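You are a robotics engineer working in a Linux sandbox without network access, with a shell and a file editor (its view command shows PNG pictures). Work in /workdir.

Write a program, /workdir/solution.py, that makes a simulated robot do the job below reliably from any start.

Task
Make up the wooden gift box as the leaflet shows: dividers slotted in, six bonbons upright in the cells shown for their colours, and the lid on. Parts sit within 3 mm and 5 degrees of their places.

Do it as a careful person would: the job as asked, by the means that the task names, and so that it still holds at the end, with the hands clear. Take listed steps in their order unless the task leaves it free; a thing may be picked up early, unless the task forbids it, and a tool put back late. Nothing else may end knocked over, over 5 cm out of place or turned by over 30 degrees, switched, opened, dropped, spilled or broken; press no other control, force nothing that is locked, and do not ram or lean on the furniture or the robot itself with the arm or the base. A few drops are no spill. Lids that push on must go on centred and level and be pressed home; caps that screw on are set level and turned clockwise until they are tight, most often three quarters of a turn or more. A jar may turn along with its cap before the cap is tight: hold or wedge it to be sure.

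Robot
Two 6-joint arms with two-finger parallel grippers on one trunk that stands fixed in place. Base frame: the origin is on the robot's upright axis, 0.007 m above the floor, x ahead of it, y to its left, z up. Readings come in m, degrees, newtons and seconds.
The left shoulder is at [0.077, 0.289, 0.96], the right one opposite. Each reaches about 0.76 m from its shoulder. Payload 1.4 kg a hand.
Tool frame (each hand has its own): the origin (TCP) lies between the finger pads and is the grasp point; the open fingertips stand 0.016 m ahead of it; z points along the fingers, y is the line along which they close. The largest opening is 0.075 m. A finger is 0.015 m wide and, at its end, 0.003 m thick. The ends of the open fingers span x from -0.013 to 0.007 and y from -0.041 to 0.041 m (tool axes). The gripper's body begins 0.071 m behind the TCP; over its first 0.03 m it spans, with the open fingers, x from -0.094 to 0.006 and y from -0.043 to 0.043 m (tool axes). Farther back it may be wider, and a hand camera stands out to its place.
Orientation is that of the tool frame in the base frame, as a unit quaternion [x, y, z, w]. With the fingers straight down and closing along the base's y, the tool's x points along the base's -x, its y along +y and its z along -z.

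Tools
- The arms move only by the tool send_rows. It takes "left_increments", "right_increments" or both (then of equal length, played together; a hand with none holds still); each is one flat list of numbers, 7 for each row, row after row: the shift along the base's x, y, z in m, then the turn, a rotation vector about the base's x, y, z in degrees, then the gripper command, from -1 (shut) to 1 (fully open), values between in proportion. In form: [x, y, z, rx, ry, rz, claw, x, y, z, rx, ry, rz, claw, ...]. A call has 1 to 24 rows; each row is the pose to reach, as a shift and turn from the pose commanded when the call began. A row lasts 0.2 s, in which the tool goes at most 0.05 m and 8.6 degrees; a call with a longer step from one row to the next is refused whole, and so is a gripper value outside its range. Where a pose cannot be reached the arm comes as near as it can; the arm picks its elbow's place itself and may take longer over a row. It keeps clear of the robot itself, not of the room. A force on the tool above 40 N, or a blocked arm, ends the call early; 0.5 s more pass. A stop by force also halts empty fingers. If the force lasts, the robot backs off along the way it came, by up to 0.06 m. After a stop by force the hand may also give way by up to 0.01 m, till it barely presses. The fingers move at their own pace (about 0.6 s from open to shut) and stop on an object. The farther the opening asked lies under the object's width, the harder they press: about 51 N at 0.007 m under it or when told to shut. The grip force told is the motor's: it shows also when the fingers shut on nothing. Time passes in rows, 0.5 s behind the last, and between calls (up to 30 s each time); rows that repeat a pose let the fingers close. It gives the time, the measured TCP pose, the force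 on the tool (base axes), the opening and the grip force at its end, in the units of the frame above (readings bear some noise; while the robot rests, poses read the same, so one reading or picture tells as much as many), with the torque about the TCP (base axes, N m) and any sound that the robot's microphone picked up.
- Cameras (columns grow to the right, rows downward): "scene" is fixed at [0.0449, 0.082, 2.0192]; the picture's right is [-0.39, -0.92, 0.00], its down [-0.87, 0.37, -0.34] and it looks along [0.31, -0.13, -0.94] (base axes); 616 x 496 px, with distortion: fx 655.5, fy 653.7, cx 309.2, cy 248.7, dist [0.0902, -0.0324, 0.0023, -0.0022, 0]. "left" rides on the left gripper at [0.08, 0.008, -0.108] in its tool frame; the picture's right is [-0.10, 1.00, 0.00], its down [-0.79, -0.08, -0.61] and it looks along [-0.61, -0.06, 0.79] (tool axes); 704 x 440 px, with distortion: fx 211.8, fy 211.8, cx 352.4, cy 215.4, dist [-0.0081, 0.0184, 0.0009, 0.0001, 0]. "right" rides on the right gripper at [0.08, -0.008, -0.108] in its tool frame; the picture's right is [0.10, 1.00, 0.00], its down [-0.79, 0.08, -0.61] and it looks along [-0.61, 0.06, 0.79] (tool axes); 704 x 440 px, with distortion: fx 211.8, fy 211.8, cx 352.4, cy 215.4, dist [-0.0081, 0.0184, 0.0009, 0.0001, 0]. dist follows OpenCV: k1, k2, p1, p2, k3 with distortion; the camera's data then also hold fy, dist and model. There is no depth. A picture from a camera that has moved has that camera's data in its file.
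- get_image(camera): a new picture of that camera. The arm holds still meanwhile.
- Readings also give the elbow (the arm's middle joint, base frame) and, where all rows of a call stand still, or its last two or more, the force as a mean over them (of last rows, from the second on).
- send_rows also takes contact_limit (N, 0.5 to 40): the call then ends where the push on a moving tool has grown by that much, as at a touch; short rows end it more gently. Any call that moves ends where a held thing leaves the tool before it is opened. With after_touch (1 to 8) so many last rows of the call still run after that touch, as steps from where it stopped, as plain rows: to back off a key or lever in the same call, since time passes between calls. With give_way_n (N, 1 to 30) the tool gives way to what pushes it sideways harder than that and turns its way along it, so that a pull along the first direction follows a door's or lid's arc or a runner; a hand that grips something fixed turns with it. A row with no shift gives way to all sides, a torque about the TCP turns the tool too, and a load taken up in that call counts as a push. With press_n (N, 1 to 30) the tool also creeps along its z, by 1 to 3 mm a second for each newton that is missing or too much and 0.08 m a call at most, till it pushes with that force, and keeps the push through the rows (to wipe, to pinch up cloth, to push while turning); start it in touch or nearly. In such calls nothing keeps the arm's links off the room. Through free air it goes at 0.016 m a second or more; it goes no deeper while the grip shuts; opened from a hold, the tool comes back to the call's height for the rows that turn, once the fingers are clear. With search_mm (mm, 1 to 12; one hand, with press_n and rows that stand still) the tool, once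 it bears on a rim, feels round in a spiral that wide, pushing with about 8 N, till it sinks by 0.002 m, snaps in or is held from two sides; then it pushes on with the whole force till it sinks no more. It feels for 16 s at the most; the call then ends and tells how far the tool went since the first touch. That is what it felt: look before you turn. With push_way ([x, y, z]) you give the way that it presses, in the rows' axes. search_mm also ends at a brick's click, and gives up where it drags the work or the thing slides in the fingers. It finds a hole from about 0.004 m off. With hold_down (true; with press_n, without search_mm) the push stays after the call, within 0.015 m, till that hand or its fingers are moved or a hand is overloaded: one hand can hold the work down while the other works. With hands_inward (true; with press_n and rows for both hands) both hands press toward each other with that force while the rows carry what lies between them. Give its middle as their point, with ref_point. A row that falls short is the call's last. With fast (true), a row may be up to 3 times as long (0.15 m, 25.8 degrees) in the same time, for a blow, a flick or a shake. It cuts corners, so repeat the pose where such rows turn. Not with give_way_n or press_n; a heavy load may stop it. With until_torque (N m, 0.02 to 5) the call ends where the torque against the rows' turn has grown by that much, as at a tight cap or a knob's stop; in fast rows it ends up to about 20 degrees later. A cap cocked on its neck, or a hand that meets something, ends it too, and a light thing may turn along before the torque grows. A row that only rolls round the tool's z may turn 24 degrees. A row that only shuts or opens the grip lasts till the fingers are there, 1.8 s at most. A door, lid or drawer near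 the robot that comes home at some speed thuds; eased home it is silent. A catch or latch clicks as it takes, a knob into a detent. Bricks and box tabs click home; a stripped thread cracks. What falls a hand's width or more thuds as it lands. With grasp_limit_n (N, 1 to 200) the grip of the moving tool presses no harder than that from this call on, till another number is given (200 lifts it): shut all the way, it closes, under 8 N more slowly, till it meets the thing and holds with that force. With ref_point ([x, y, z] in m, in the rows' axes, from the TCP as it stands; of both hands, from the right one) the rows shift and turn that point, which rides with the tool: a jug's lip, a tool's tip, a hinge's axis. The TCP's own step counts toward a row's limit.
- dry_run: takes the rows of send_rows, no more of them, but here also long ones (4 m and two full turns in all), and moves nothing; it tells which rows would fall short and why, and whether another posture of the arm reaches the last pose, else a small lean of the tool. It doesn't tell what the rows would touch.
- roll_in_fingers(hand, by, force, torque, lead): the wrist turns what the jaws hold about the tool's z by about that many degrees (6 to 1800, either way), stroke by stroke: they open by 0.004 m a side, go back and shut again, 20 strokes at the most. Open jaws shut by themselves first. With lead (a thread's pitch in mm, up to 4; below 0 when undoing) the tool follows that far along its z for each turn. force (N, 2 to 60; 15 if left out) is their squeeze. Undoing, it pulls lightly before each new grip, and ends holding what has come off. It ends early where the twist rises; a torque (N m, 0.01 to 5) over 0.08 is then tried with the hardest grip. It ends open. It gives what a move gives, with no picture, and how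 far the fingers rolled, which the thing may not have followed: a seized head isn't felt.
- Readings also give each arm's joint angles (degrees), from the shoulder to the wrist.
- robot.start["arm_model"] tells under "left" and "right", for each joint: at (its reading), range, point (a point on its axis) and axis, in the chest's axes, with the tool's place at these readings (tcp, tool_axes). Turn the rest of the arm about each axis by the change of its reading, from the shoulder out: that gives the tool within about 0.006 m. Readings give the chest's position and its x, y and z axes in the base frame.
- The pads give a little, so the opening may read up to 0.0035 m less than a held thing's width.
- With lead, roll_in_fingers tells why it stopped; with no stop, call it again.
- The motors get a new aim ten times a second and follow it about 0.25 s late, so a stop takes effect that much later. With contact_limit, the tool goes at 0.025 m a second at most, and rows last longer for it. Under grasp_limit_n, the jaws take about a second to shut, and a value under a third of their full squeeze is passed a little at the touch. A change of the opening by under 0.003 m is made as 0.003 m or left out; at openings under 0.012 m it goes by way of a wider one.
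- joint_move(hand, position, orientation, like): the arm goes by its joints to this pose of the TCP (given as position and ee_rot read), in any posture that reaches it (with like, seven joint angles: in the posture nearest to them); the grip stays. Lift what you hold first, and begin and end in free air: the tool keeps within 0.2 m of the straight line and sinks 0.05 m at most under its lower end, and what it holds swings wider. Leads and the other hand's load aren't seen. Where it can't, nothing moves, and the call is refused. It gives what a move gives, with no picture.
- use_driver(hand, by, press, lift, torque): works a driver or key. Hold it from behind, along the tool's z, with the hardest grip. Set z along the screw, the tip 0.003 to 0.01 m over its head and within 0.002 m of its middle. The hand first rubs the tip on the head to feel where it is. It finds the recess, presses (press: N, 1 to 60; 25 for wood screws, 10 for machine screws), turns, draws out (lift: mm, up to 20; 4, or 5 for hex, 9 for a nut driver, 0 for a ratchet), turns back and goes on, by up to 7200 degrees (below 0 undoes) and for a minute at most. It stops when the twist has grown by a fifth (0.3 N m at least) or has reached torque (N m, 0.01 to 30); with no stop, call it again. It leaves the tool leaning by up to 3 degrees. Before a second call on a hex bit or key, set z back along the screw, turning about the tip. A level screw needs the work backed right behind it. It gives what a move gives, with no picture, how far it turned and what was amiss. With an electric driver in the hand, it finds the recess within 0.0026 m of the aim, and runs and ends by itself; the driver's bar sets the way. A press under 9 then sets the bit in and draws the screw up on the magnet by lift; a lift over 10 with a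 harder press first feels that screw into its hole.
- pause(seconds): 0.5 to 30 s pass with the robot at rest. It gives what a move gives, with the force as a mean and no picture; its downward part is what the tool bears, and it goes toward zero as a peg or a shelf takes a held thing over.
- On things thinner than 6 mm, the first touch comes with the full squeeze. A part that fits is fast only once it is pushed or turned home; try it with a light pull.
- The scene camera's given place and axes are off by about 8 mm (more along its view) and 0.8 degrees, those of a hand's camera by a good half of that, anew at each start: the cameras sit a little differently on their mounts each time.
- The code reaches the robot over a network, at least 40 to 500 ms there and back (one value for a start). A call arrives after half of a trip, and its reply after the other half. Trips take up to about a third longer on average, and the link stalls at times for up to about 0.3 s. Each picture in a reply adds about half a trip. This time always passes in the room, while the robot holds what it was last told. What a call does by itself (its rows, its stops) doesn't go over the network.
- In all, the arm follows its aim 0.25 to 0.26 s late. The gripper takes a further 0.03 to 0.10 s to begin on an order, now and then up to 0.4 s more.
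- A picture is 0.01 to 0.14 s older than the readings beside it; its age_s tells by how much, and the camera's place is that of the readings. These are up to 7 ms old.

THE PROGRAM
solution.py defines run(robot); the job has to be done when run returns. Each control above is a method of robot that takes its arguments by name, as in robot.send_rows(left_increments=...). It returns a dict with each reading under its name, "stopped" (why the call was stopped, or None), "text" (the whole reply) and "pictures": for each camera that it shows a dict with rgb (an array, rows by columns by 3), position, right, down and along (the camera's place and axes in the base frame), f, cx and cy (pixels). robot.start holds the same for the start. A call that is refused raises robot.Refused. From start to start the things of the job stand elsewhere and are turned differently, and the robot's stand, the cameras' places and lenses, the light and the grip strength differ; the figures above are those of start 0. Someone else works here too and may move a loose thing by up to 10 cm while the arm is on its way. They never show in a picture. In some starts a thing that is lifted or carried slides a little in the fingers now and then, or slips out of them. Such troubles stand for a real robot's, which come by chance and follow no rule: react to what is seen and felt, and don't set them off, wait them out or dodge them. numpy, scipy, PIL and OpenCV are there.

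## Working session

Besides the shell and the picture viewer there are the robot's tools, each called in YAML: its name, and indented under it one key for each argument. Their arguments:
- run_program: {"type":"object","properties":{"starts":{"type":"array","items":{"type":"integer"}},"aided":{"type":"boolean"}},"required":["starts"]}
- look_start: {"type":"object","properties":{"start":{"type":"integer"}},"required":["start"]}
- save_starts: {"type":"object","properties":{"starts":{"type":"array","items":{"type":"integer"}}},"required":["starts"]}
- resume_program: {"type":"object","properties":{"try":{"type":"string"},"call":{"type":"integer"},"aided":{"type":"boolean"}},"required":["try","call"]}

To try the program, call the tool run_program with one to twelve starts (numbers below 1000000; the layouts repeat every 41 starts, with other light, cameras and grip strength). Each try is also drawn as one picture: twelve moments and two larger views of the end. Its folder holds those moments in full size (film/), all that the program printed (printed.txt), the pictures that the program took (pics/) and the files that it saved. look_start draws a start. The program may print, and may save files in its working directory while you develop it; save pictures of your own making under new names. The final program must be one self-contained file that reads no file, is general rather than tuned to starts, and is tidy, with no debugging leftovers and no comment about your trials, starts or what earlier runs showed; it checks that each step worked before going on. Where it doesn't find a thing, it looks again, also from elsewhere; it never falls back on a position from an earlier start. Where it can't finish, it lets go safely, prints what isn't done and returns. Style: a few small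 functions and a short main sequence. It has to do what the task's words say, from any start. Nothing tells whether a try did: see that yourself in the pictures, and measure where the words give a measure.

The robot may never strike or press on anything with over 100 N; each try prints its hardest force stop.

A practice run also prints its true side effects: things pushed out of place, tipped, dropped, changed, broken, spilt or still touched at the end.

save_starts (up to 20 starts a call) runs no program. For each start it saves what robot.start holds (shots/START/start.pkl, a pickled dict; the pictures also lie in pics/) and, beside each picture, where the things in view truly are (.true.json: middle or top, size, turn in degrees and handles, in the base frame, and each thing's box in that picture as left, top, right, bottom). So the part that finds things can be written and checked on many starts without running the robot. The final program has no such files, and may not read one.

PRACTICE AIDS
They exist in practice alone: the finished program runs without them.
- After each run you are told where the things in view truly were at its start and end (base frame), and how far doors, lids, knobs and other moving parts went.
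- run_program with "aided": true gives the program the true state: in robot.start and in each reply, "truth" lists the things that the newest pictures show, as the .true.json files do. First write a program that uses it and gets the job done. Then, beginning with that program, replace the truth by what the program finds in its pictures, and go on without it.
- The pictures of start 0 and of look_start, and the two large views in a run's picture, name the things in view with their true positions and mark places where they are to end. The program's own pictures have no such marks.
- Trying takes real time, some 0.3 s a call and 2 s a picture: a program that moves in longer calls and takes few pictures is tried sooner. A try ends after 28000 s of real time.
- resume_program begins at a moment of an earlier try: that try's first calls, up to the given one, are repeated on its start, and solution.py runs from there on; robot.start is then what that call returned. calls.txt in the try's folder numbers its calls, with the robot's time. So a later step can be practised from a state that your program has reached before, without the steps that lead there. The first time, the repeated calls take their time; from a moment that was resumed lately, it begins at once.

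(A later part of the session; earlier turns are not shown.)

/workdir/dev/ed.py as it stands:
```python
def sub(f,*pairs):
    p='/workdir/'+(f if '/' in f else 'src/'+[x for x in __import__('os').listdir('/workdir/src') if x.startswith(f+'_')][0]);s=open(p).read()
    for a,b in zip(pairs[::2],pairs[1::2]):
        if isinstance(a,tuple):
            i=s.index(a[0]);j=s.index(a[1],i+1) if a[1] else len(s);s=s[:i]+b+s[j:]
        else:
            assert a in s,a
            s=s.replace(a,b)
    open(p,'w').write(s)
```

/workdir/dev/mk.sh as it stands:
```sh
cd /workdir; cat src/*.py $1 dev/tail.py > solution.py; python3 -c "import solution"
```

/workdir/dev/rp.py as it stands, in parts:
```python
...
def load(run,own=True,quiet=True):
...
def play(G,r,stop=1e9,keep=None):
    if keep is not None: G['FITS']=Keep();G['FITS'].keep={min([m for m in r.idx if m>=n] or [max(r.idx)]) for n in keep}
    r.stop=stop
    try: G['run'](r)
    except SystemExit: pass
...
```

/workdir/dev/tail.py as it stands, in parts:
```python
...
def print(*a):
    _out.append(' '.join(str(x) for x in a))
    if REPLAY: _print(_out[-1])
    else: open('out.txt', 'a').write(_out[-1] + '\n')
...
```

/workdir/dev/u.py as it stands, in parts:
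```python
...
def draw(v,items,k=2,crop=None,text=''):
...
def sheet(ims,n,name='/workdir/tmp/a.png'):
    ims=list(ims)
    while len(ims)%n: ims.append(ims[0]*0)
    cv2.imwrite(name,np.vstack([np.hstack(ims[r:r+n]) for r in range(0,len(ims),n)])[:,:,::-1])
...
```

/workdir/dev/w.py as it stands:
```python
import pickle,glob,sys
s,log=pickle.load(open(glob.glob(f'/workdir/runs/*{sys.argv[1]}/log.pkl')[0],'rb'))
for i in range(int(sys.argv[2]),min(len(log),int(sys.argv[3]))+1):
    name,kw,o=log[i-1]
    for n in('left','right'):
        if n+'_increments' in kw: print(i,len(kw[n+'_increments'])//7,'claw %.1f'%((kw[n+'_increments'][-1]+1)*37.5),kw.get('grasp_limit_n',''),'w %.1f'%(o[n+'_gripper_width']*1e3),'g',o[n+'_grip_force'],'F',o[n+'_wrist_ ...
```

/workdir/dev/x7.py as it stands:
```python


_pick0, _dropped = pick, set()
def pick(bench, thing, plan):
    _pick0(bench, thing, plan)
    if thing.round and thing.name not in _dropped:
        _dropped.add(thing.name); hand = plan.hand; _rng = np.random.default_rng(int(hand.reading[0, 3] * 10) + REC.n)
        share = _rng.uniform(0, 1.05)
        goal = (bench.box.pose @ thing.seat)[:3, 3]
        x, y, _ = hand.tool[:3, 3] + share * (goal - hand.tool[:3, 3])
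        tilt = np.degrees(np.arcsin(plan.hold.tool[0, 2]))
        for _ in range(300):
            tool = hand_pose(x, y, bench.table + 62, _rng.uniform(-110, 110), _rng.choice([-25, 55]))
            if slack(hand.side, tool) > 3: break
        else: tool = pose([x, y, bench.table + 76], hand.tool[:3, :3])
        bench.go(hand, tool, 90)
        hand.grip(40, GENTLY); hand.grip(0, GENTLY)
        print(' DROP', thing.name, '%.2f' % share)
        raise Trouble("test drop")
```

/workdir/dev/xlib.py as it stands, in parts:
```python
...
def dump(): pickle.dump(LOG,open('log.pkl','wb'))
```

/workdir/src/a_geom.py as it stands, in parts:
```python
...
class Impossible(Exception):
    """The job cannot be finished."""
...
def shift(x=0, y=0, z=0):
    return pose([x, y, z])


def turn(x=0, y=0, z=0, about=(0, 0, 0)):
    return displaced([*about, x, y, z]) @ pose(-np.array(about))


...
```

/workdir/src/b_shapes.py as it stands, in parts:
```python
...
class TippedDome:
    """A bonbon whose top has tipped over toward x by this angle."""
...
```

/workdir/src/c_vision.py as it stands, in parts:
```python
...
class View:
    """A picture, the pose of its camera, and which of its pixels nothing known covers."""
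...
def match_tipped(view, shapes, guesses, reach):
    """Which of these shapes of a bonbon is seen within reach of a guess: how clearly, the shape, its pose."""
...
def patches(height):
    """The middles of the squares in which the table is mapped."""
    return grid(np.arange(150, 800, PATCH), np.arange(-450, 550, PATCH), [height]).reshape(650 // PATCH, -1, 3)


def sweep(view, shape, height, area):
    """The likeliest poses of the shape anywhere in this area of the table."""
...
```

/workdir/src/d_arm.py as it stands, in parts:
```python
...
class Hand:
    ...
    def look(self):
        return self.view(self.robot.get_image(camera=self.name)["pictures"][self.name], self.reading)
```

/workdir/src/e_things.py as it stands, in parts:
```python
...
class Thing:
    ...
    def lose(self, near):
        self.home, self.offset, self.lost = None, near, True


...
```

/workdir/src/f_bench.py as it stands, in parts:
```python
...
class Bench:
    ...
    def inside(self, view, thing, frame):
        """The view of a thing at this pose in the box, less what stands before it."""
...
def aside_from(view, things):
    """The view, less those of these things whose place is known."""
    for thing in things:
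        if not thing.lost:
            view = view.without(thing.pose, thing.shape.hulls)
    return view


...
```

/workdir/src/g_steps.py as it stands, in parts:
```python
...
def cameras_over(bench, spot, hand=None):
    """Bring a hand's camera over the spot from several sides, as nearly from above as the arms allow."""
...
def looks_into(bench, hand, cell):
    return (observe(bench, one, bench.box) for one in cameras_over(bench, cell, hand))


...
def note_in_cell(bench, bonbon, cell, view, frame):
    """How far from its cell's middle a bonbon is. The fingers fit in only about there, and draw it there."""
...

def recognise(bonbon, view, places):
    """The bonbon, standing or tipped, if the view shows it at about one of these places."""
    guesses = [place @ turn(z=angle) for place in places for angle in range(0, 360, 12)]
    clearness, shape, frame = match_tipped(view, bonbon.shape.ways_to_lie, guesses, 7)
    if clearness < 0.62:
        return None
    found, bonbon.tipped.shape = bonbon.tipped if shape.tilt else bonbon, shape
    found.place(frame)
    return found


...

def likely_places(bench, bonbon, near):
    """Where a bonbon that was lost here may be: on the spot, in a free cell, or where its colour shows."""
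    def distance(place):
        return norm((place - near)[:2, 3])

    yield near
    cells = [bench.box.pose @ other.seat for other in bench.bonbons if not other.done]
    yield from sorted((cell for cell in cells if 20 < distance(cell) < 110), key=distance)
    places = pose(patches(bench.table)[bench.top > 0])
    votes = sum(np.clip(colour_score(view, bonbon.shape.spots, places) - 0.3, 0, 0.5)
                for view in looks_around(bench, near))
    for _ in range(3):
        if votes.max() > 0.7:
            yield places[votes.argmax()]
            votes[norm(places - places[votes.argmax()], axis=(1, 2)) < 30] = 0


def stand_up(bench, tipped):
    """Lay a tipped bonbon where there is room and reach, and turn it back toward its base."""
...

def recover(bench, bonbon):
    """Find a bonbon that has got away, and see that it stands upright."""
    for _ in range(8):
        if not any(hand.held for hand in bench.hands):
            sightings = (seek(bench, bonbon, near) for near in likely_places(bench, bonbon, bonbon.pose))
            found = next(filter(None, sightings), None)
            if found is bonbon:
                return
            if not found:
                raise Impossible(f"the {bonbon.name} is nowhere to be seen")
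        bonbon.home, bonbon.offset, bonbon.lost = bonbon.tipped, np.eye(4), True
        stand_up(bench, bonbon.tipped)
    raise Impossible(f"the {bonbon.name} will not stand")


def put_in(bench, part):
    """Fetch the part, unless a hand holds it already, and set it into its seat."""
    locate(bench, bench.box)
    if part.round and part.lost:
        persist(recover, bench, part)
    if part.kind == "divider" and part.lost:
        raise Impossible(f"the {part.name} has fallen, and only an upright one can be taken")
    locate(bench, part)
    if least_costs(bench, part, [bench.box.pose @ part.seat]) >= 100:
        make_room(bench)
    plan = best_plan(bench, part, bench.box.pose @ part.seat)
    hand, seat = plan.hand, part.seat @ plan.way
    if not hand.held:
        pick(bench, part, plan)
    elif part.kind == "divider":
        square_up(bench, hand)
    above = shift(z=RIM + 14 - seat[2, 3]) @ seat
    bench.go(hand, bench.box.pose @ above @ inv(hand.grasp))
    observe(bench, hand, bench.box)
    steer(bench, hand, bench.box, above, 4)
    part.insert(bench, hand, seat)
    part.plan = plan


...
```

```bash
cd /workdir; dev/d 050 | cut -c1-90 | head -190; cut -c1-170 runs/050_start260/out.txt
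```

```text
== 050_start257
 DROP green 0.56
 SEEK #165 gr 434 -127 ti 457 -179 53 1.05 t88 T 457 -168 749 88
 CARRY tipped 457 -179 53 410 105 89
 PICK #165 tipped right at 457 -179 727. tilt -0 yaw -36 to yaw 1 roll 0
 PICK #181 tipped left at 408 102 733 tilt -38 yaw -90 to yaw -89 roll 0
 SEEK #207 gr 407 104 gr 408 101 3 1.22 t0 T 405 112 747 0
 PICK #207 green left at 408 101 734 tilt 15 yaw 4 to yaw -89 roll -8
 PICK #243 brown right at 400 -248 732 tilt 15 yaw 4 to yaw 1 roll 0
 DROP brown 0.95
 SEEK #261 br 407 -38 ti 402 -30 -89 boxed 0.91 t146 T 396 -15 753 88
 CARRY tipped 402 -30 -89 437 160 -120
 PICK #261 tipped left at 402 -30 736 tilt 0 yaw 1 to yaw -179 roll 0
 PICK #283 tipped left at 437 158 730 tilt -38 yaw 60 to yaw -89 roll 0
 SEEK #305 br 439 168 ti 444 166 151 1.19 t88 T 439 176 749 88
 CARRY tipped 444 166 151 467 170 -120
 PICK #305 tipped left at 444 166 734 tilt -10 yaw -28 to yaw -89 roll 0
 PICK #324 tipped left at 468 170 732 tilt -38 yaw 60 to yaw -89 roll 0
 SEEK #341 br 470 174 br 476 175 146 1.29 t0 T 472 188 747 0
 PICK #341 brown left at 476 176. 727 tilt 15 yaw -4 to yaw 1 roll 0
 PICK #375 short divider right at 419 -50 737 tilt 20 yaw 5 to yaw 1 roll 0
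 PICK #428 pink right at 524 -298. 732 tilt 15 yaw 4 to yaw 90 roll 8
 DROP pink 0.48
 SEEK #451 pi 467 -195 ti 494 -224 70 1.01 t146 T 499 -213 751 146
 CARRY tipped 494 -224 70 410 105 89
 PICK #451 tipped right at 494 -224 734 tilt -0 yaw -20 to yaw -0 roll 0
 PICK #470 tipped left at 414. 102 737 tilt -38 yaw -90 to yaw -90 roll 0
! tipped is not where it was
 SEEK #482 pi 414 103 ti 415 103 17 1.24 t146 T 411 114 747 146
 CARRY tipped 415 103 17 410 105 89
 PICK #482 tipped left at 415 103 735 tilt -0 yaw -72 to yaw -0 roll 0
 PICK #500 tipped left at 411 105 735 tilt -38 yaw -90 to yaw -90 roll 0
 SEEK #518 pi 412 107 ti 413 105 97 1.15 t88 T 409 116 749 88
 PICK #518 tipped left at 413 105 735 tilt -38 yaw -82 to yaw -90 roll 0
 SEEK #534 pi 412 112 pi 413 99 -43 1.31 t0 T 410 109 747 0
 PICK #534 pink right at 413 99 735 tilt 15 yaw 1 to yaw 90 roll 8
 PICK #589 orange right at 518 -239 732 tilt 15 yaw 4 to yaw 90 roll -8
 DROP orange 0.77
 SEEK #618 or 466 -43 ti 461 -42 72 0.65 t146 T 431 -26 753 110
 CARRY tipped 461 -42 72 410 96 75
 PICK #618 tipped right at 461. -42 729 tilt 20 yaw 72 to yaw 90 roll 0
! tipped is not where it was
 SEEK #631 or 446 -33 ti 437 -39 177 boxed 0.84 t88 T 437 -30 754 88
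 CARRY tipped 437 -39 177 437 160 -120
 PICK #631 tipped left at 437. -39 737 tilt -8 yaw -93 to yaw 177 roll 8
 #648 stop 1 left hand: the held thing left the tool; the commanded pose is now the measur
 PICK #664 tipped left at 437 161 731 tilt -38 yaw 60 to yaw -93 roll 0
 SEEK #684 or 436 162 or 439 163 32 1.29 t0 T 435 174 746 0
 PICK #684 orange left at 439 163 735 tilt 15 yaw 2 to yaw -93 roll 8
 PICK #740 white right at 582 -292 732 tilt 15 yaw 4 to yaw -3 roll 0
 DROP white 0.10
 SEEK #759 wh 560 -273 wh 562 -282 -164 1.19 t0 T 565 -264 751 0
 PICK #759 white right at 562 -282 734 tilt 15 yaw 1 to yaw -3 roll 0
 PICK #818 purple right at 461. -245. 732 tilt 15 yaw 4 to yaw 87 roll -8
 DROP purple 0.12
 SEEK #839 pu 449 -232 pu 446 -241 -24 1.21 t0 T 449 -227 751 0
 PICK #839 purple right at 446 -241 735 tilt 15 yaw 6 to yaw 87 roll -8
 PICK #901 lid right at 691. -300 733 tilt 0 yaw -0 to yaw -3 roll 0
 #919 stop 13 right hand: the force on the tool changed by as much as was asked; the comma
END calls 926 pics 248 t 2112 cpu 132
== 050_start258
 DROP green 0.45
 SEEK #137 gr 389 -59 ti 414 -79 -162 1.02 t180 T 426 -90 756 146
 CARRY tipped 414 -79 -162 250 -75 -90
 PICK #137 tipped right at 414 -79 742 tilt -10 yaw 18 to yaw -95 roll 0
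 #149 stop 3 right hand: the held thing left the tool; the commanded pose is now the measu
 PICK #158 tipped right at 251 -73 742 tilt -38 yaw 90 to yaw -95 roll 0
! fingers have missed the tipped
 SEEK #173 gr 250 -68 ti 253 -74 -45 1.22 t146 T 267 -76 756 146
 CARRY tipped 253 -74 -45 250 -75 -90
 PICK #173 tipped right at 253 -75. 742 tilt -10 yaw 134 to yaw -95 roll 0
 PICK #191 tipped right at 252 -72 743 tilt -38 yaw 90 to yaw -95 roll 0
 SEEK #215 gr 251 -69 ti 260 -68 -93 1.03 t88 T 274 -69 757 88
 PICK #215 tipped right at 260 -68 742 tilt -38 yaw 86 to yaw -95 roll 0
 SEEK #236 gr 259 -62 gr 259 -57 -34 1.23 t0 T 273 -58 756 0
 PICK #236 green left at 259 -57 742 tilt 10 yaw -49 to yaw -95 roll -8
 PICK #278 brown left at 348 -113 740 tilt 15 yaw -1 to yaw -5 roll 0
 DROP brown 0.14
 SEEK #297 br 346 -95 ti 334 -104 144 1.22 t180 T 347 -109 760 0
 CARRY tipped 334 -104 144 250 -75 -90
 PICK #297 tipped right at 334 -104 738 tilt -10 yaw -36 to yaw -95 roll 0
 PICK #313 tipped right at 250 -71 734 tilt -38 yaw 90 to yaw -95 roll 0
 SEEK #333 br 249 -74 br 254 -97 41 1.25 t0 T 266 -98 756 0
 PICK #333 brown left at 254 -98. 739. tilt 15 yaw -63 to yaw -5 roll 0
 PICK #377 pink right at 441 -205 740 tilt 15 yaw -1 to yaw 85 roll 8
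 DROP pink 0.08
 SEEK #399 pi 438 -188 pi 448 -182 82 1.26 t0 T 460 -189 760 0
 PICK #399 pink right at 448 -183. 743. tilt 15 yaw 22 to yaw 85 roll 8
 PICK #450 orange right at 459 -149 740 tilt 15 yaw -1 to yaw 85 roll -8
 DROP orange 0.03
 SEEK #467 or 454 -151 or 455 -163 70 1.33 t0 T 466 -168 760 0
 PICK #467 orange right at 455 -164. 742 tilt 15 yaw -5 to yaw 85 roll -8
 PICK #521 white right at 496 -224. 740 tilt 15 yaw -1 to yaw -5 roll 0
 DROP white 0.07
 SEEK #541 wh 485 -198 wh 479 -185 -4 1.26 t0 T 490 -192 760 0
 PICK #541 white right at 479 -185 742 tilt 15 yaw -4 to yaw -5 roll 0
 PICK #598 purple right at 404 -132 740 tilt 15 yaw -1 to yaw 85 roll -8
 DROP purple 0.21
 SEEK #621 pu 406 -97 None 0.04 t146 T 332 -123 762 88
 SEEK #632 pu 447 -10 None 0.37 t146 T 332 -123 762 88
 SEEK #656 pu 325 -125 ti 319 -120 89 1.03 t88 T 332 -123 762 88
 CARRY tipped 319 -120 89 230 16 75
 PICK #656 tipped left at 319 -120 742 tilt -10 yaw -90 to yaw -95 roll 0
 #672 reach the arm would meet the robots body; short by 0.004 m and 0 degrees" "left join
 PICK #673 tipped left at 226 15 743 tilt -38 yaw -105 to yaw -95 roll 0
 #675 reach the arm would meet the robots body; short by 0.007 m and 0 degrees" "left join
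 #683 reach the arm would meet the robots body; short by 0.002 m and 5 degrees" "left join
 #684 reach the arm would meet the robots body; short by 0.002 m and 5 degrees" "left join
 SEEK #689 pu 226 15 ti 233 20 70 1.09 t88 T 248 19 758 88
 PICK #689 tipped left at 233 20 742 tilt -38 yaw -110 to yaw -95 roll 0
 #701 reach the arm would meet the robots body; short by 0.002 m and 5 degrees" "left join
 SEEK #706 pu 232 20 pu 229 0 111 1.32 t0 T 244 -3 756 0
 PICK #706 purple left at 229 -0 742 tilt 15 yaw -83 to yaw -95 roll 8
 PICK #769 lid left at 539 230. 736 tilt 20 yaw -89 to yaw -95 roll 0
 #787 stop 11 left hand: the force on the tool changed by as much as was asked; the comman
END calls 795 pics 218 t 1900 cpu 112
== 050_start259
 DROP green 1.04
 SEEK #208 gr 459 62 ti 450 54 -109 boxed 0.93 t88 T 462 56 768 88
 CARRY tipped 450 54 -109 329 -126 -105
 PICK #208 tipped right at 450 54 752. tilt -20 yaw 71 to yaw -110 roll 8
 PICK #228 tipped right at 330 -127 749 tilt -38 yaw 75 to yaw -109 roll 0
 SEEK #246 gr 331 -122 gr 337 -120 142 1.24 t0 T 347 -116 760 0
 PICK #246 green left at 337. -120 751 tilt 15 yaw 7 to yaw -109 roll -8
 PICK #290 brown right at 377 -267 748 tilt 15 yaw -0 to yaw -19 roll 0
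 DROP brown 0.07
 SEEK #308 br 385 -251 ti 395 -253 15 1.22 t146 T 404 -249 766 8
 CARRY tipped 395 -253 15 374 -174 135
 PICK #308 tipped right at 395 -253 749. tilt -0 yaw -74 to yaw -19 roll 0
 PICK #325 tipped right at 376 -172 742 tilt -38 yaw -45 to yaw -109 roll 0
 SEEK #345 br 377 -173 br 373 -166 126 1.23 t0 T 383 -164 760 0
 PICK #345 brown right at 373 -166 745 tilt 15 yaw 6 to yaw -19 roll 0
 PICK #386 pink right at 496 -326 748 tilt 15 yaw -0 to yaw 71 roll 8
 DROP pink 0.48
 SEEK #405 pi 466 -189 ti 533 -194 -120 0.76 t88 T 550 -186 763 88
 CARRY tipped 533 -194 -120 329 -136 -105
 PICK #405 tipped right at 533 -194 750 tilt -10 yaw 60 to yaw -109 roll 0
 PICK #428 tipped right at 327 -139 748 tilt -38 yaw 75 to yaw -109 roll 0
 SEEK #444 pi 328 -142 ti 329 -138 162 1.09 t88 T 339 -134 763 88
 CARRY tipped 329 -138 162 329 -136 -105
 PICK #444 tipped right at 329 -138 750. tilt -10 yaw -18 to yaw -109 roll 0
 PICK #460 tipped right at 330 -135 750 tilt -38 yaw 75 to yaw -109 roll 0
 SEEK #478 pi 330 -131 pi 331 -127 125 1.31 t0 T 341 -123 760 0
 PICK #478 pink right at 331 -127 751 tilt 15 yaw 6 to yaw 71 roll 8
 PICK #530 orange right at 495 -267 748 tilt 20 yaw -2 to yaw 71 roll -8
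 DROP orange 0.69
 SEEK #554 or 496 -49 ti 489 -50 -24 0.78 t88 T 577 -76 763 88
 CARRY tipped 489 -50 -24 380 -106 -75
 PICK #554 tipped right at 489 -51. 746 tilt 0 yaw 66 to yaw 161 roll 0
! tipped is not where it was
 SEEK #562 or 489 -50 ti 486 -47 -24 0.80 t88 T 577 -76 763 88
 CARRY tipped 486 -47 -24 350 -106 -75
 PICK #562 tipped right at 486 -47 747 tilt 0 yaw 66 to yaw 161 roll 0
! tipped is not where it was
 SEEK #574 or 486 -47 None 0.34 t180 T 577 -76 763 88
 SEEK #580 or 465 -49 ti 465 -49 160 boxed 0.67 t146 T 577 -76 763 88
 CARRY tipped 465 -49 160 380 -177 149
 PICK #580 tipped right at 465 -49 754. tilt -8 yaw 70 to yaw -20 roll -8
! fingers have missed the tipped
 SEEK #606 or 465 -50 ti 464 -49 159 boxed 0.72 t146 T 577 -76 763 88
 CARRY tipped 464 -49 159 380 -177 149
 PICK #606 tipped right at 464 -49 753 tilt -8 yaw 70 to yaw -20 roll -8
! fingers have missed the tipped
 SEEK #630 or 463 -49 ti 463 -49 159 boxed 0.73 t146 T 577 -76 763 88
 CARRY tipped 463 -49 159 380 -177 149
 PICK #630 tipped right at 463 -49 753 tilt -8 yaw 70 to yaw -20 roll -8
! fingers have missed the tipped
 SEEK #654 or 461 -48 ti 462 -49 159 boxed 0.73 t146 T 577 -76 763 88
 CARRY tipped 462 -49 159 380 -177 149
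 PICK #654 tipped right at 462 -49 753 tilt -8 yaw 69 to yaw -21 roll -8
! fingers have missed the tipped
 SEEK #678 or 460 -48 ti 461 -49 158 boxed 0.75 t146 T 577 -76 763 88
 CARRY tipped 461 -49 158 380 -177 149
 PICK #678 tipped right at 461 -49 753 tilt -8 yaw 69 to yaw -21 roll -8
! fingers have missed the tipped
 SEEK #706 or 460 -49 ti 462 -50 158 boxed 0.70 t146 T 577 -76 763 88
 CARRY tipped 462 -50 158 380 -177 149
 PICK #706 tipped right at 462 -50 754. tilt -8 yaw 69 to yaw -21 roll -8
! fingers have missed the tipped
Stopping as a step went wrong too often. Not in place: orange white bonbon purple bonbon l
END calls 729 pics 207 t 1861 cpu 121
== 050_start260
== 050_start261
 DROP green 0.36
 SEEK #131 gr 395 -86 ti 394 -47 -30 1.13 t88 T 404 -48 761 88
 CARRY tipped 394 -47 -30 285 4 -45
 PICK #131 tipped right at 394 -47 746 tilt 0 yaw 60 to yaw 137 roll 0
 PICK #146 tipped right at 285 7. 746. tilt -38 yaw 135 to yaw -133 roll 0
 SEEK #164 gr 284 8 gr 282 9 149 1.28 t0 T 293 9 759 0
 PICK #164 green left at 282 9 745 tilt 10 yaw 30 to yaw 47 roll 8
 SURVEY #22 table 734.3 [array([ 1.1, -0. ,  0.6, -2.2, -0.1, -0.1]), array([ 0.4,  0.5, -0. , -3.8, -0.5,  0.1])] missing []
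 PICK #22 long divider left at [364.8 260.9 747. ] tilt 20 yaw -33 to yaw -88 roll 0
  #26 long divider [ 0.4  2.2 24.4  0.3  0.1  0.3] q 0.86 F [0 1 0] z 13.1
  #29 long divider [-0.1 -0.4  1.1  0.1  0.3  0. ] q 0.90 F [0 0 1] z 13.2
   #32 TEXT ["left joints allow a turn about the tool's z of: [60.0, -180.0]", 'stopped in row 18 (left hand): the held thing left the tool; the commanded pose is now the
Trying again: the left hand was stopped: stopped in row 18 (left hand): the held thing left the tool; the commanded pose is now the measured one
 BACK #32
Stopping, as the long divider has fallen, and only an upright one can be taken. Not in place: long divider, short divider, short divider, green bonbon, brown bonbon, pink
END calls 36 pics 12 t 114.1 cpu 72
```

```bash
cd /workdir; sed -n '/SEEK #164/,$p' runs/050_start261/out.txt | cut -c1-150 | head -40; tail -5 runs/050_start261/out.txt | cut -c1-200; python3 dev/w.py 050_start260 29 36
```

```text
 SEEK #164 gr [284   8] ('gr', [282, 9, 149], '') 1.28 t0 ('T', [293, 9, 759], 0)
 PICK #164 green bonbon left at [282.7   9.5 745.5] tilt 10 yaw 30 to yaw 47 roll 8
  #167 green bonbon [-2.1 -0.5 27.7 -0.   0.1 -0.3] q 1.00 F [0 0 1] z 3.3
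  #170 green bonbon [-2.7 -0.1 -0.4 -0.   0.  -0.5] q 0.86 F [0 1 1] z 3.0
  #172 green bonbon [-3.6 -1.3  5.2 -0.1 -0.3  0.1] q 0.91 F [0 0 0] z -1.6
  #174 green bonbon [-1.7  0.3  3.9 -0.1 -0.2  0.7] q 0.81 F [0 0 0] z -1.9
  #176 green bonbon [ 2.1  0.3 -3.  -0.   0.1  0.3] q 0.95 F [1 0 0] z 2.9
   #182 TEXT ["left joints allow a turn about the tool's z of: [200.0, -40.0]", 'stopped in row 10 (left hand): the held thing left the tool; the comm
Trying again: the left hand was stopped: stopped in row 10 (left hand): the held thing left the tool; the commanded pose is now the measured one
 BACK #182
 SEEK #185 gr [369  55] ('ti', [374, 50, 144], '') 0.81 t88 ('T', [340, -14, 759], 0)
 CARRY tipped bonbon [374  50 144] [390 225  89]
 PICK #185 tipped bonbon left at [374.5  50.5 737.7] tilt 8 yaw 54 to yaw -43 roll 8
Trying again: the tipped bonbon is not where it was
 BACK #188
  #191 box [-0.3  4.9 51.9  2.5 12.5 75.1] q 0.96 F [-3  1 -1] z 0.3
  #195 box [-46.1 -24.7  54.7  28.7 -28.8  86.7] q 1.00 F [-3 -1  0] z 0.3
  #198 box [-48.3  63.3  50.4 -30.  -29.7 -87. ] q 0.99 F [ 1  1 -1] z 2.2
 SEEK #198 gr [374  50] None 0.59 t180 ('T', [340, -14, 759], 0)
  #203 box [-40.7   1.4  52.1  12.5   2.  -58.5] q 0.99 F [-2  2  0] z 1.8
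  #206 box [46.9 10.1 54.3  3.6 12.7 75.1] q 0.97 F [-1  0  0] z -0.1
  #210 box [-10.1 -19.7  55.6  24.  -31.7  73. ] q 0.97 F [-3 -1 -1] z 0.3
 SEEK #210 gr [411  65] None 0.44 t146 ('T', [340, -14, 759], 0)
  #214 box [  7.1 -10.3  51.2  -0.2  13.8 105.1] q 0.99 F [-2  2 -1] z 0.0
  #219 box [-45.8  20.9  54.4 -28.8 -29.4 -86.9] q 0.93 F [-2 -2  0] z 0.9
 SEEK #219 gr [414   2] ('ti', [420, 7, 138], 'boxed') 0.66 t146 ('T', [340, -14, 759], 0)
 CARRY tipped bonbon [420   7 138] [399 226 105]
 PICK #219 tipped bonbon left at [420.5   7.2 745.6] tilt -8 yaw 48 to yaw -42 roll -8
  #224 tipped bonbon [ 2.2 -1.3 38.7  0.3 -0.5 -0.1] q 0.00 F [0 0 1] z 6.0
  #227 tipped bonbon [-0.5  1.1 14.9  0.2  0.  -0.2] q 0.00 F [-1  0  1] z 6.1
  #229 tipped bonbon [ 0.1  1.2 15.   0.3  0.1 -0.3] q 0.00 F [ 0 -1  1] z 6.1
  #231 tipped bonbon [-0.2  1.  14.2  0.2  0.1 -0.3] q 0.00 F [-1  0  0] z 6.0
  #233 tipped bonbon [-0.9 -1.6  0.4  0.1  0.2 -0.1] q 0.00 F [ 0 -1  1] z 6.0
Trying again: the fingers have missed the tipped bonbon
 BACK #236
  #239 box [  2.8  -9.3  50.9  13.6   3.4 103.5] q 0.94 F [-2  0  0] z 0.0
  #244 box [-44.3  21.4  51.4 -29.6 -30.  -86.4] q 0.98 F [-1 -2  0] z 1.1
 SEEK #244 gr [421   5] ('ti', [421, 8, 138], 'boxed') 0.63 t146 ('T', [340, -14, 759], 0)
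 CARRY tipped bonbon [421   8 138] [399 226 105]
 PICK #244 tipped bonbon left at [421.9   8.7 745.7] tilt -8 yaw 48 to yaw -42 roll -8
  #367 tipped bonbon [-0.6 -0.2  0.9  0.2 -0.  -0.3] q 0.00 F [-1  0  1] z 6.1
Trying again: the fingers have missed the tipped bonbon
 BACK #370
Stopping, as a step went wrong too often. Not in place: green bonbon, brown bonbon, pink bonbon, orange bonbon, white bonbon, purple bonbon, lid
END calls 374 pics 100 t 1026.9 cpu 91
30 3 claw 0.0 200 w 2.0 g 54.3 F [-1.3, 0.4, 0.1] z 774.5
31 7 claw 0.0  w 2.0 g 54.2 F [-0.6, -0.1, -1.5] z 789.3
32 21 claw 0.0  w 0.0 g 40.5 F [-0.7, 0.1, -0.9] z 817.4
33 3 claw 0.0 200 w 0.0 g 40.6 F [-1.1, 0.3, 0.6] z 817.3
34 17 claw 0.0  w 0.0 g 40.8 F [1.8, -0.6, -0.1] z 894.9
35 16 claw 0.0  w 0.0 g 40.6 F [-1.7, -0.9, -0.3] z 948.0
36 7 claw 75.0  w 74.9 g 0.1 F [-1.4, 0.8, 0.5] z 948.1
```

```bash
cd /workdir/dev; timeout 550 python3 t29.py 050_start259 050_start261 050_start257 050_start258 2>&1 | tail -3; cat t29.py | head -30
```

```text
"""collect (picture, camera, cast, tool, opening, box pose, held, truth) for runs"""
import rp,sys,pickle,numpy as np
for run in sys.argv[1:]:
    G,r=rp.load(run);D={};H=G['Hand'];look=H.look;B=G['Bench'];find=B.find
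    def l(h):
        v=look(h);n=v.picture['n'];D[n]=dict(file=r.idx[n],pic={k:x for k,x in v.picture.items() if k!='rgb'},cam=v.camera,cast=v.cast,tool=h.tool,opening=h.opening,hand=h.name,held=h.held and h.held.name,grasp=h.grasp,spot=h.hold and h.hold.spot,truth=r.log[n-1][2].get('truth'),found={},before={});return v
    def f(b,v,t,*a):
        D[v.picture['n']]['before'][t.name]=t.pose;D[v.picture['n']]['table']=b.table
        D[v.picture['n']]['in']={p.name:p.offset for p in b.parts if p.home is b.box}
        ok=find(b,v,t,*a)
        if ok: D[v.picture['n']]['found'][t.name]=t.pose
        return ok
    HS={}
    def l2(h): HS[h.name]=h;return l(h)
    H.look=l2;B.find=f;rp.play(G,r,1e9,())
    for n in [n for n in r.idx if n not in D]:
        h=HS[r.log[n-1][1]['camera']];h.note([x[2] for x in r.log[:n] if x[0]=='send_rows'][-1]);h.held=None;r.n=n-1;l(h);D[n]['table']=[d['table'] for d in D.values() if 'table' in d][0]
    pickle.dump(D,open(f'/workdir/tmp/{run}.pkl','wb'))
```

```bash
cd /workdir/dev; cat rp.py; cat > t120.py <<'EOF'
"""all match_tipped calls of some runs, with their views -> tmp/mt.pkl"""
import rp,sys,pickle,numpy as np,cv2
O=[]
for run in sys.argv[1:]:
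    G,r=rp.load(run);m=G['match_tipped']
    def w(v,shapes,guesses,reach):
        o=m(v,shapes,guesses,reach);n=v.picture['n']
        O.append(dict(run=run,n=n,file=r.idx[n],pic={k:x for k,x in v.picture.items() if k!='rgb'},cam=v.camera,cast=v.cast,clear=cv2.imencode('.png',np.uint8(v.clear))[1],colour=shapes[0].colour,tilts=[s.tilt for s in shapes],guesses=np.array(guesses),reach=reach,res=(o[0],o[1].tilt,o[2]),truth=r.log[n-1][2].get('truth')));return o
    G['match_tipped']=w;rp.play(G,r,1e9,())
pickle.dump(O,open('/workdir/tmp/mt%s.pkl'%sys.argv[1][-3:],'wb'))
EOF
(timeout 550 python3 t120.py 050_start259 050_start261 & timeout 550 python3 t120.py 050_start257 050_start258; wait) 2>&1 | tail -3; ls -la ../tmp/mt*
```

```text
"""replay: python3 dev/rp.py RUN [own] [n n n ...] -> sheet of the fits in those calls"""
import sys,glob,pickle,json,os,cv2,numpy as np
def load(run,own=True,quiet=True):
    d=glob.glob(f'/workdir/runs/*{run}')[0];G={}
    src=open(d+'/solution.py').read() if own else ''.join(open(f).read() for f in sorted(glob.glob('/workdir/src/*.py'))+['/workdir/dev/tail.py'])
    exec(compile(src,'sol','exec'),G);G['REPLAY']=True
    if quiet: G['_print']=lambda *a:0
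    start,log=pickle.load(open(d+'/log.pkl','rb'));files=[f for f in sorted(glob.glob(d+'/pics/*.png'),key=lambda f:int(os.path.basename(f).split('_')[0])) if '/000_' not in f]
    idx={i+1:f for i,f in zip([i for i,l in enumerate(log) if l[0]=='get_image'],files)}
    class R:
        Refused=RuntimeError;n=0;stop=1e9
        def do(s,name,kw):
            if s.n>=min(len(log),s.stop) or log[s.n][0]!=name: raise SystemExit
            o=dict(log[s.n][2]);s.n+=1
            if name=='get_image': o['pictures']={k:{**p,'n':s.n,'rgb':cv2.imread(idx[s.n])[...,::-1].copy()} for k,p in o['pictures'].items()}
            return o
        def send_rows(s,**kw): return s.do('send_rows',kw)
        def get_image(s,**kw): return s.do('get_image',kw)
        def pause(s,**kw): return s.do('pause',kw)
    r=R();r.start=start;r.log=log;r.idx=idx;return G,r
class Keep(dict):
    def setdefault(s,k,v): return dict.setdefault(s,k,v) if k in s.keep else v
def play(G,r,stop=1e9,keep=None):
    if keep is not None: G['FITS']=Keep();G['FITS'].keep={min([m for m in r.idx if m>=n] or [max(r.idx)]) for n in keep}
    r.stop=stop
    try: G['run'](r)
    except SystemExit: pass
def show(G,r,ns,k=2,box=(182,20,522,270),cols=2):
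    ims=[]
    for n in ns:
        n=min([m for m in r.idx if m>=n] or [max(r.idx)])
        im=cv2.resize(cv2.imread(r.idx[n]),None,fx=k,fy=k,interpolation=cv2.INTER_CUBIC);txt=str(n)
        if n in G['FITS'] and not os.environ.get('RAW'):
            v,*F=G['FITS'][n];best={}
            for s,T,q in F:
                if q>best.get(id(s),(0,0,-1))[2]: best[id(s)]=(s,T,q)
            for (s,T,q),col in zip(best.values(),[(0,255,0),(255,0,255),(255,255,0),(0,255,255)]*9):
                txt+=' %.2f'%q
                try:
                    for u in v.project(s,T)[1]: cv2.circle(im,tuple(int(round(a)) for a in (u+.5)*k-.5),int(k>=3),col,-1)
                except Exception: pass
        im=im[int(box[1]*k):int(box[3]*k),int(box[0]*k):int(box[2]*k)].copy();cv2.putText(im,txt,(3,16),0,.55,(0,255,255),2);ims.append(im)
    while len(ims)%cols: ims.append(ims[0]*0)
    cv2.imwrite('/workdir/tmp/a.png',np.vstack([np.hstack(ims[i:i+cols]) for i in range(0,len(ims),cols)]))
if __name__=='__main__':
    G,r=load(sys.argv[1],not os.environ.get('NEW'),not os.environ.get('NEW'));ns=[int(a) for a in sys.argv[2:]]
    if not os.environ.get('RAW'): play(G,r,max(ns)+4 if ns else 1e9,ns)
    if ns: show(G,r,ns,*eval(os.environ.get('V','()')))
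-rw-r--r-- 1 agent agent 1025082 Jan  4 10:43 ../tmp/mt257.pkl
-rw-r--r-- 1 agent agent  853058 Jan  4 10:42 ../tmp/mt259.pkl
```

```bash
cd /workdir/dev; cat > t121.py <<'EOF'
from u import *
O=sum([pickle.load(open(f,'rb')) for f in sorted(glob.glob('../tmp/mt*.pkl'))],[])
def mv(d):
    v=View({**d['pic'],'rgb':cv2.imread(d['file'])[...,::-1].copy()},d['cam'],d['cast']);v.clear=np.float32(cv2.imdecode(d['clear'],0));return v
if __name__=='__main__':
    ims=[]
    for d in O:
        if d['reach']==7 and .6<d['res'][0]<.95 and len(ims)<16 and (d['n']<610 or '259' not in d['run']) and (d['n']<230 or '261' not in d['run']):
            v=mv(d);v.picture['rgb']=np.uint8(v.rgb*(.6+.4*v.clear[...,None]));ims.append(draw(v,[(TippedDome(d['colour'],d['res'][1]),d['res'][2],(0,255,255))],2.5,(220,220),'%s %d %s %.2f'%(d['run'][-3:],d['n'],d['colour'][:2],d['res'][0])))
    sheet(ims,5);print(' '.join('%s:%.2f'%(d['n'],d['res'][0]) for d in O if d['reach']>7 and d['res'][0]<.8))
EOF
timeout 200 python3 t121.py
```

```text
458:0.75 460:0.66 476:0.52 479:0.37 504:0.78 507:0.63 509:0.64 525:0.71 622:0.56 625:0.51 627:0.32 161:0.68 164:0.70 332:0.78 558:0.17 566:0.24 188:0.15
```

View /workdir/tmp/a.png

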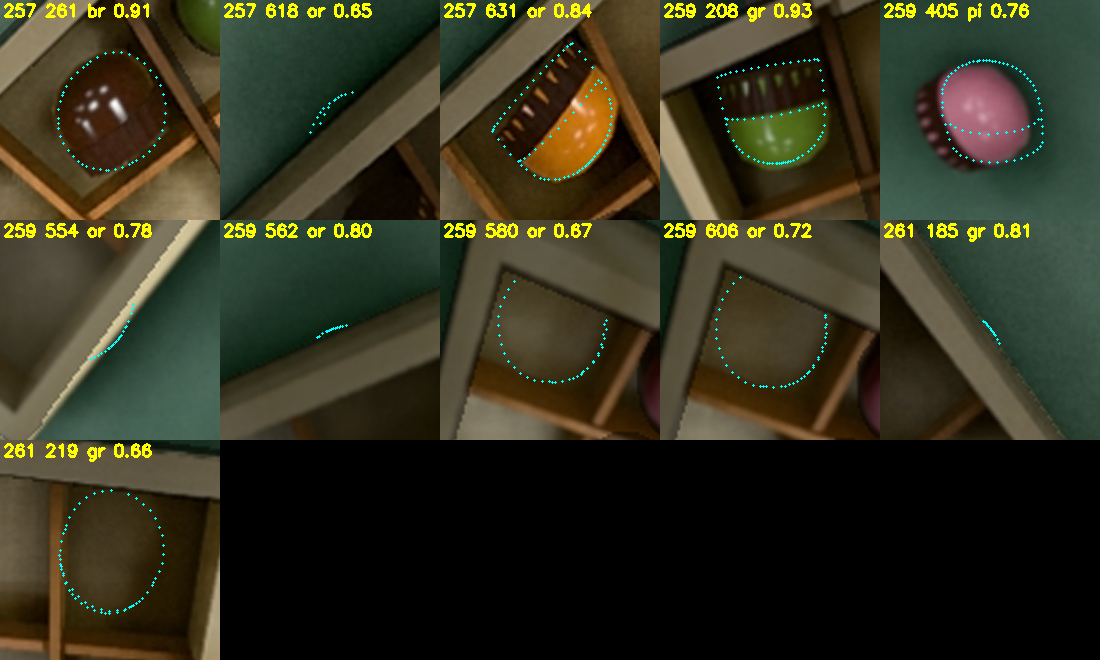

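```bash
cd /workdir/dev; cat > /tmp/e.py <<'EOF'
from ed import sub
sub('g',('def recognise','def likely_places'),'''def recognise(bonbon, view, places, least):
    """The bonbon, standing or tipped, if the view shows it this clearly near one of these places."""
    guesses = [place @ turn(z=angle) for place in places for angle in range(0, 360, 12)]
    clearness, shape, frame = match_tipped(view, bonbon.shape.ways_to_lie, guesses, 7)
    if clearness < least:
        return None
    found, bonbon.tipped.shape = bonbon.tipped if shape.tilt else bonbon, shape
    found.place(frame)
    return found


def seek_in_cell(bench, bonbon, cell, least):
    for view in looks_into(bench, None, bench.box.pose @ cell):
        view = bench.inside(aside_from(view, bench.bonbons), bonbon, bench.box.pose @ cell)
        found = recognise(bonbon, view, [bench.box.pose @ cell], least)
        if found:
            note_in_cell(bench, found, cell, view, found.pose)
            return found
    return None


def seek(bench, bonbon, near, least):
    """The bonbon as it is seen from above at about this place, standing or tipped, if it is there."""
    near = shift(*near[:2, 3], bench.table + DISH / 2)
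    for other in bench.bonbons:
        if abs((inv(bench.box.pose @ other.seat) @ near)[:2, 3]).max() < 23:
            return seek_in_cell(bench, bonbon, other.seat, least)
    around = bench.top & (norm(patches(near[2, 3]) - near[:3, 3], axis=-1) < 110)
    for hand in cameras_over(bench, near):
        view = aside_from(hand.look(), [bench.box, bench.rack, *bench.bonbons])
        places = [place for shape in bonbon.shape.ways_to_lie
                  for place in sweep(view, shape, near[2, 3], around)[:1]]
        found = places and recognise(bonbon, view, places, least)
        if found:
            return found
    return None


''',('def recover','def put_in'),'''def track_down(bench, bonbon):
    """The bonbon as it is found, standing or tipped; a faint likeness will do only as a last resort."""
    bonbon.lose(bonbon.pose)
    for least in (0.83, 0.75):
        for near in likely_places(bench, bonbon, bonbon.pose):
            found = seek(bench, bonbon, near, least)
            if found:
                return found
    raise Impossible(f"the {bonbon.name} is nowhere to be seen")


def recover(bench, bonbon):
    """Find a bonbon that has got away, and see that it stands upright."""
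    for _ in range(8):
        if not any(hand.held for hand in bench.hands) and track_down(bench, bonbon) is bonbon:
            return
        bonbon.home, bonbon.offset, bonbon.lost = bonbon.tipped, np.eye(4), True
        stand_up(bench, bonbon.tipped)
    raise Impossible(f"the {bonbon.name} will not stand")


''')
EOF
PYTHONPATH=. python3 /tmp/e.py; cd ..; sh dev/mk.sh dev/x7.py; ls runs/050_start260/film | head -20; grep -l "divider has fallen" runs/*/out.txt; grep -c "PICK.*divider" runs/0[2345]*/out.txt | awk -F: '{s+=$2} END {print s}'; grep -B12 "left the tool" runs/0[2345]*/out.txt | grep "PICK" | awk '{print $1,$4,$5}' | sed 's/runs.//; s/.out.txt-//' | grep -v "bonbon" | tr '\n' ';'
```

```text
00_0s.png
01_6s.png
02_15s.png
03_24s.png
04_32s.png
05_37s.png
06_81s.png
07_89s.png
08_95s.png
09_103s.png
10_112s.png
11_114s.png
runs/050_start260/out.txt
334
046_start217 short divider;050_start260 long divider;
```

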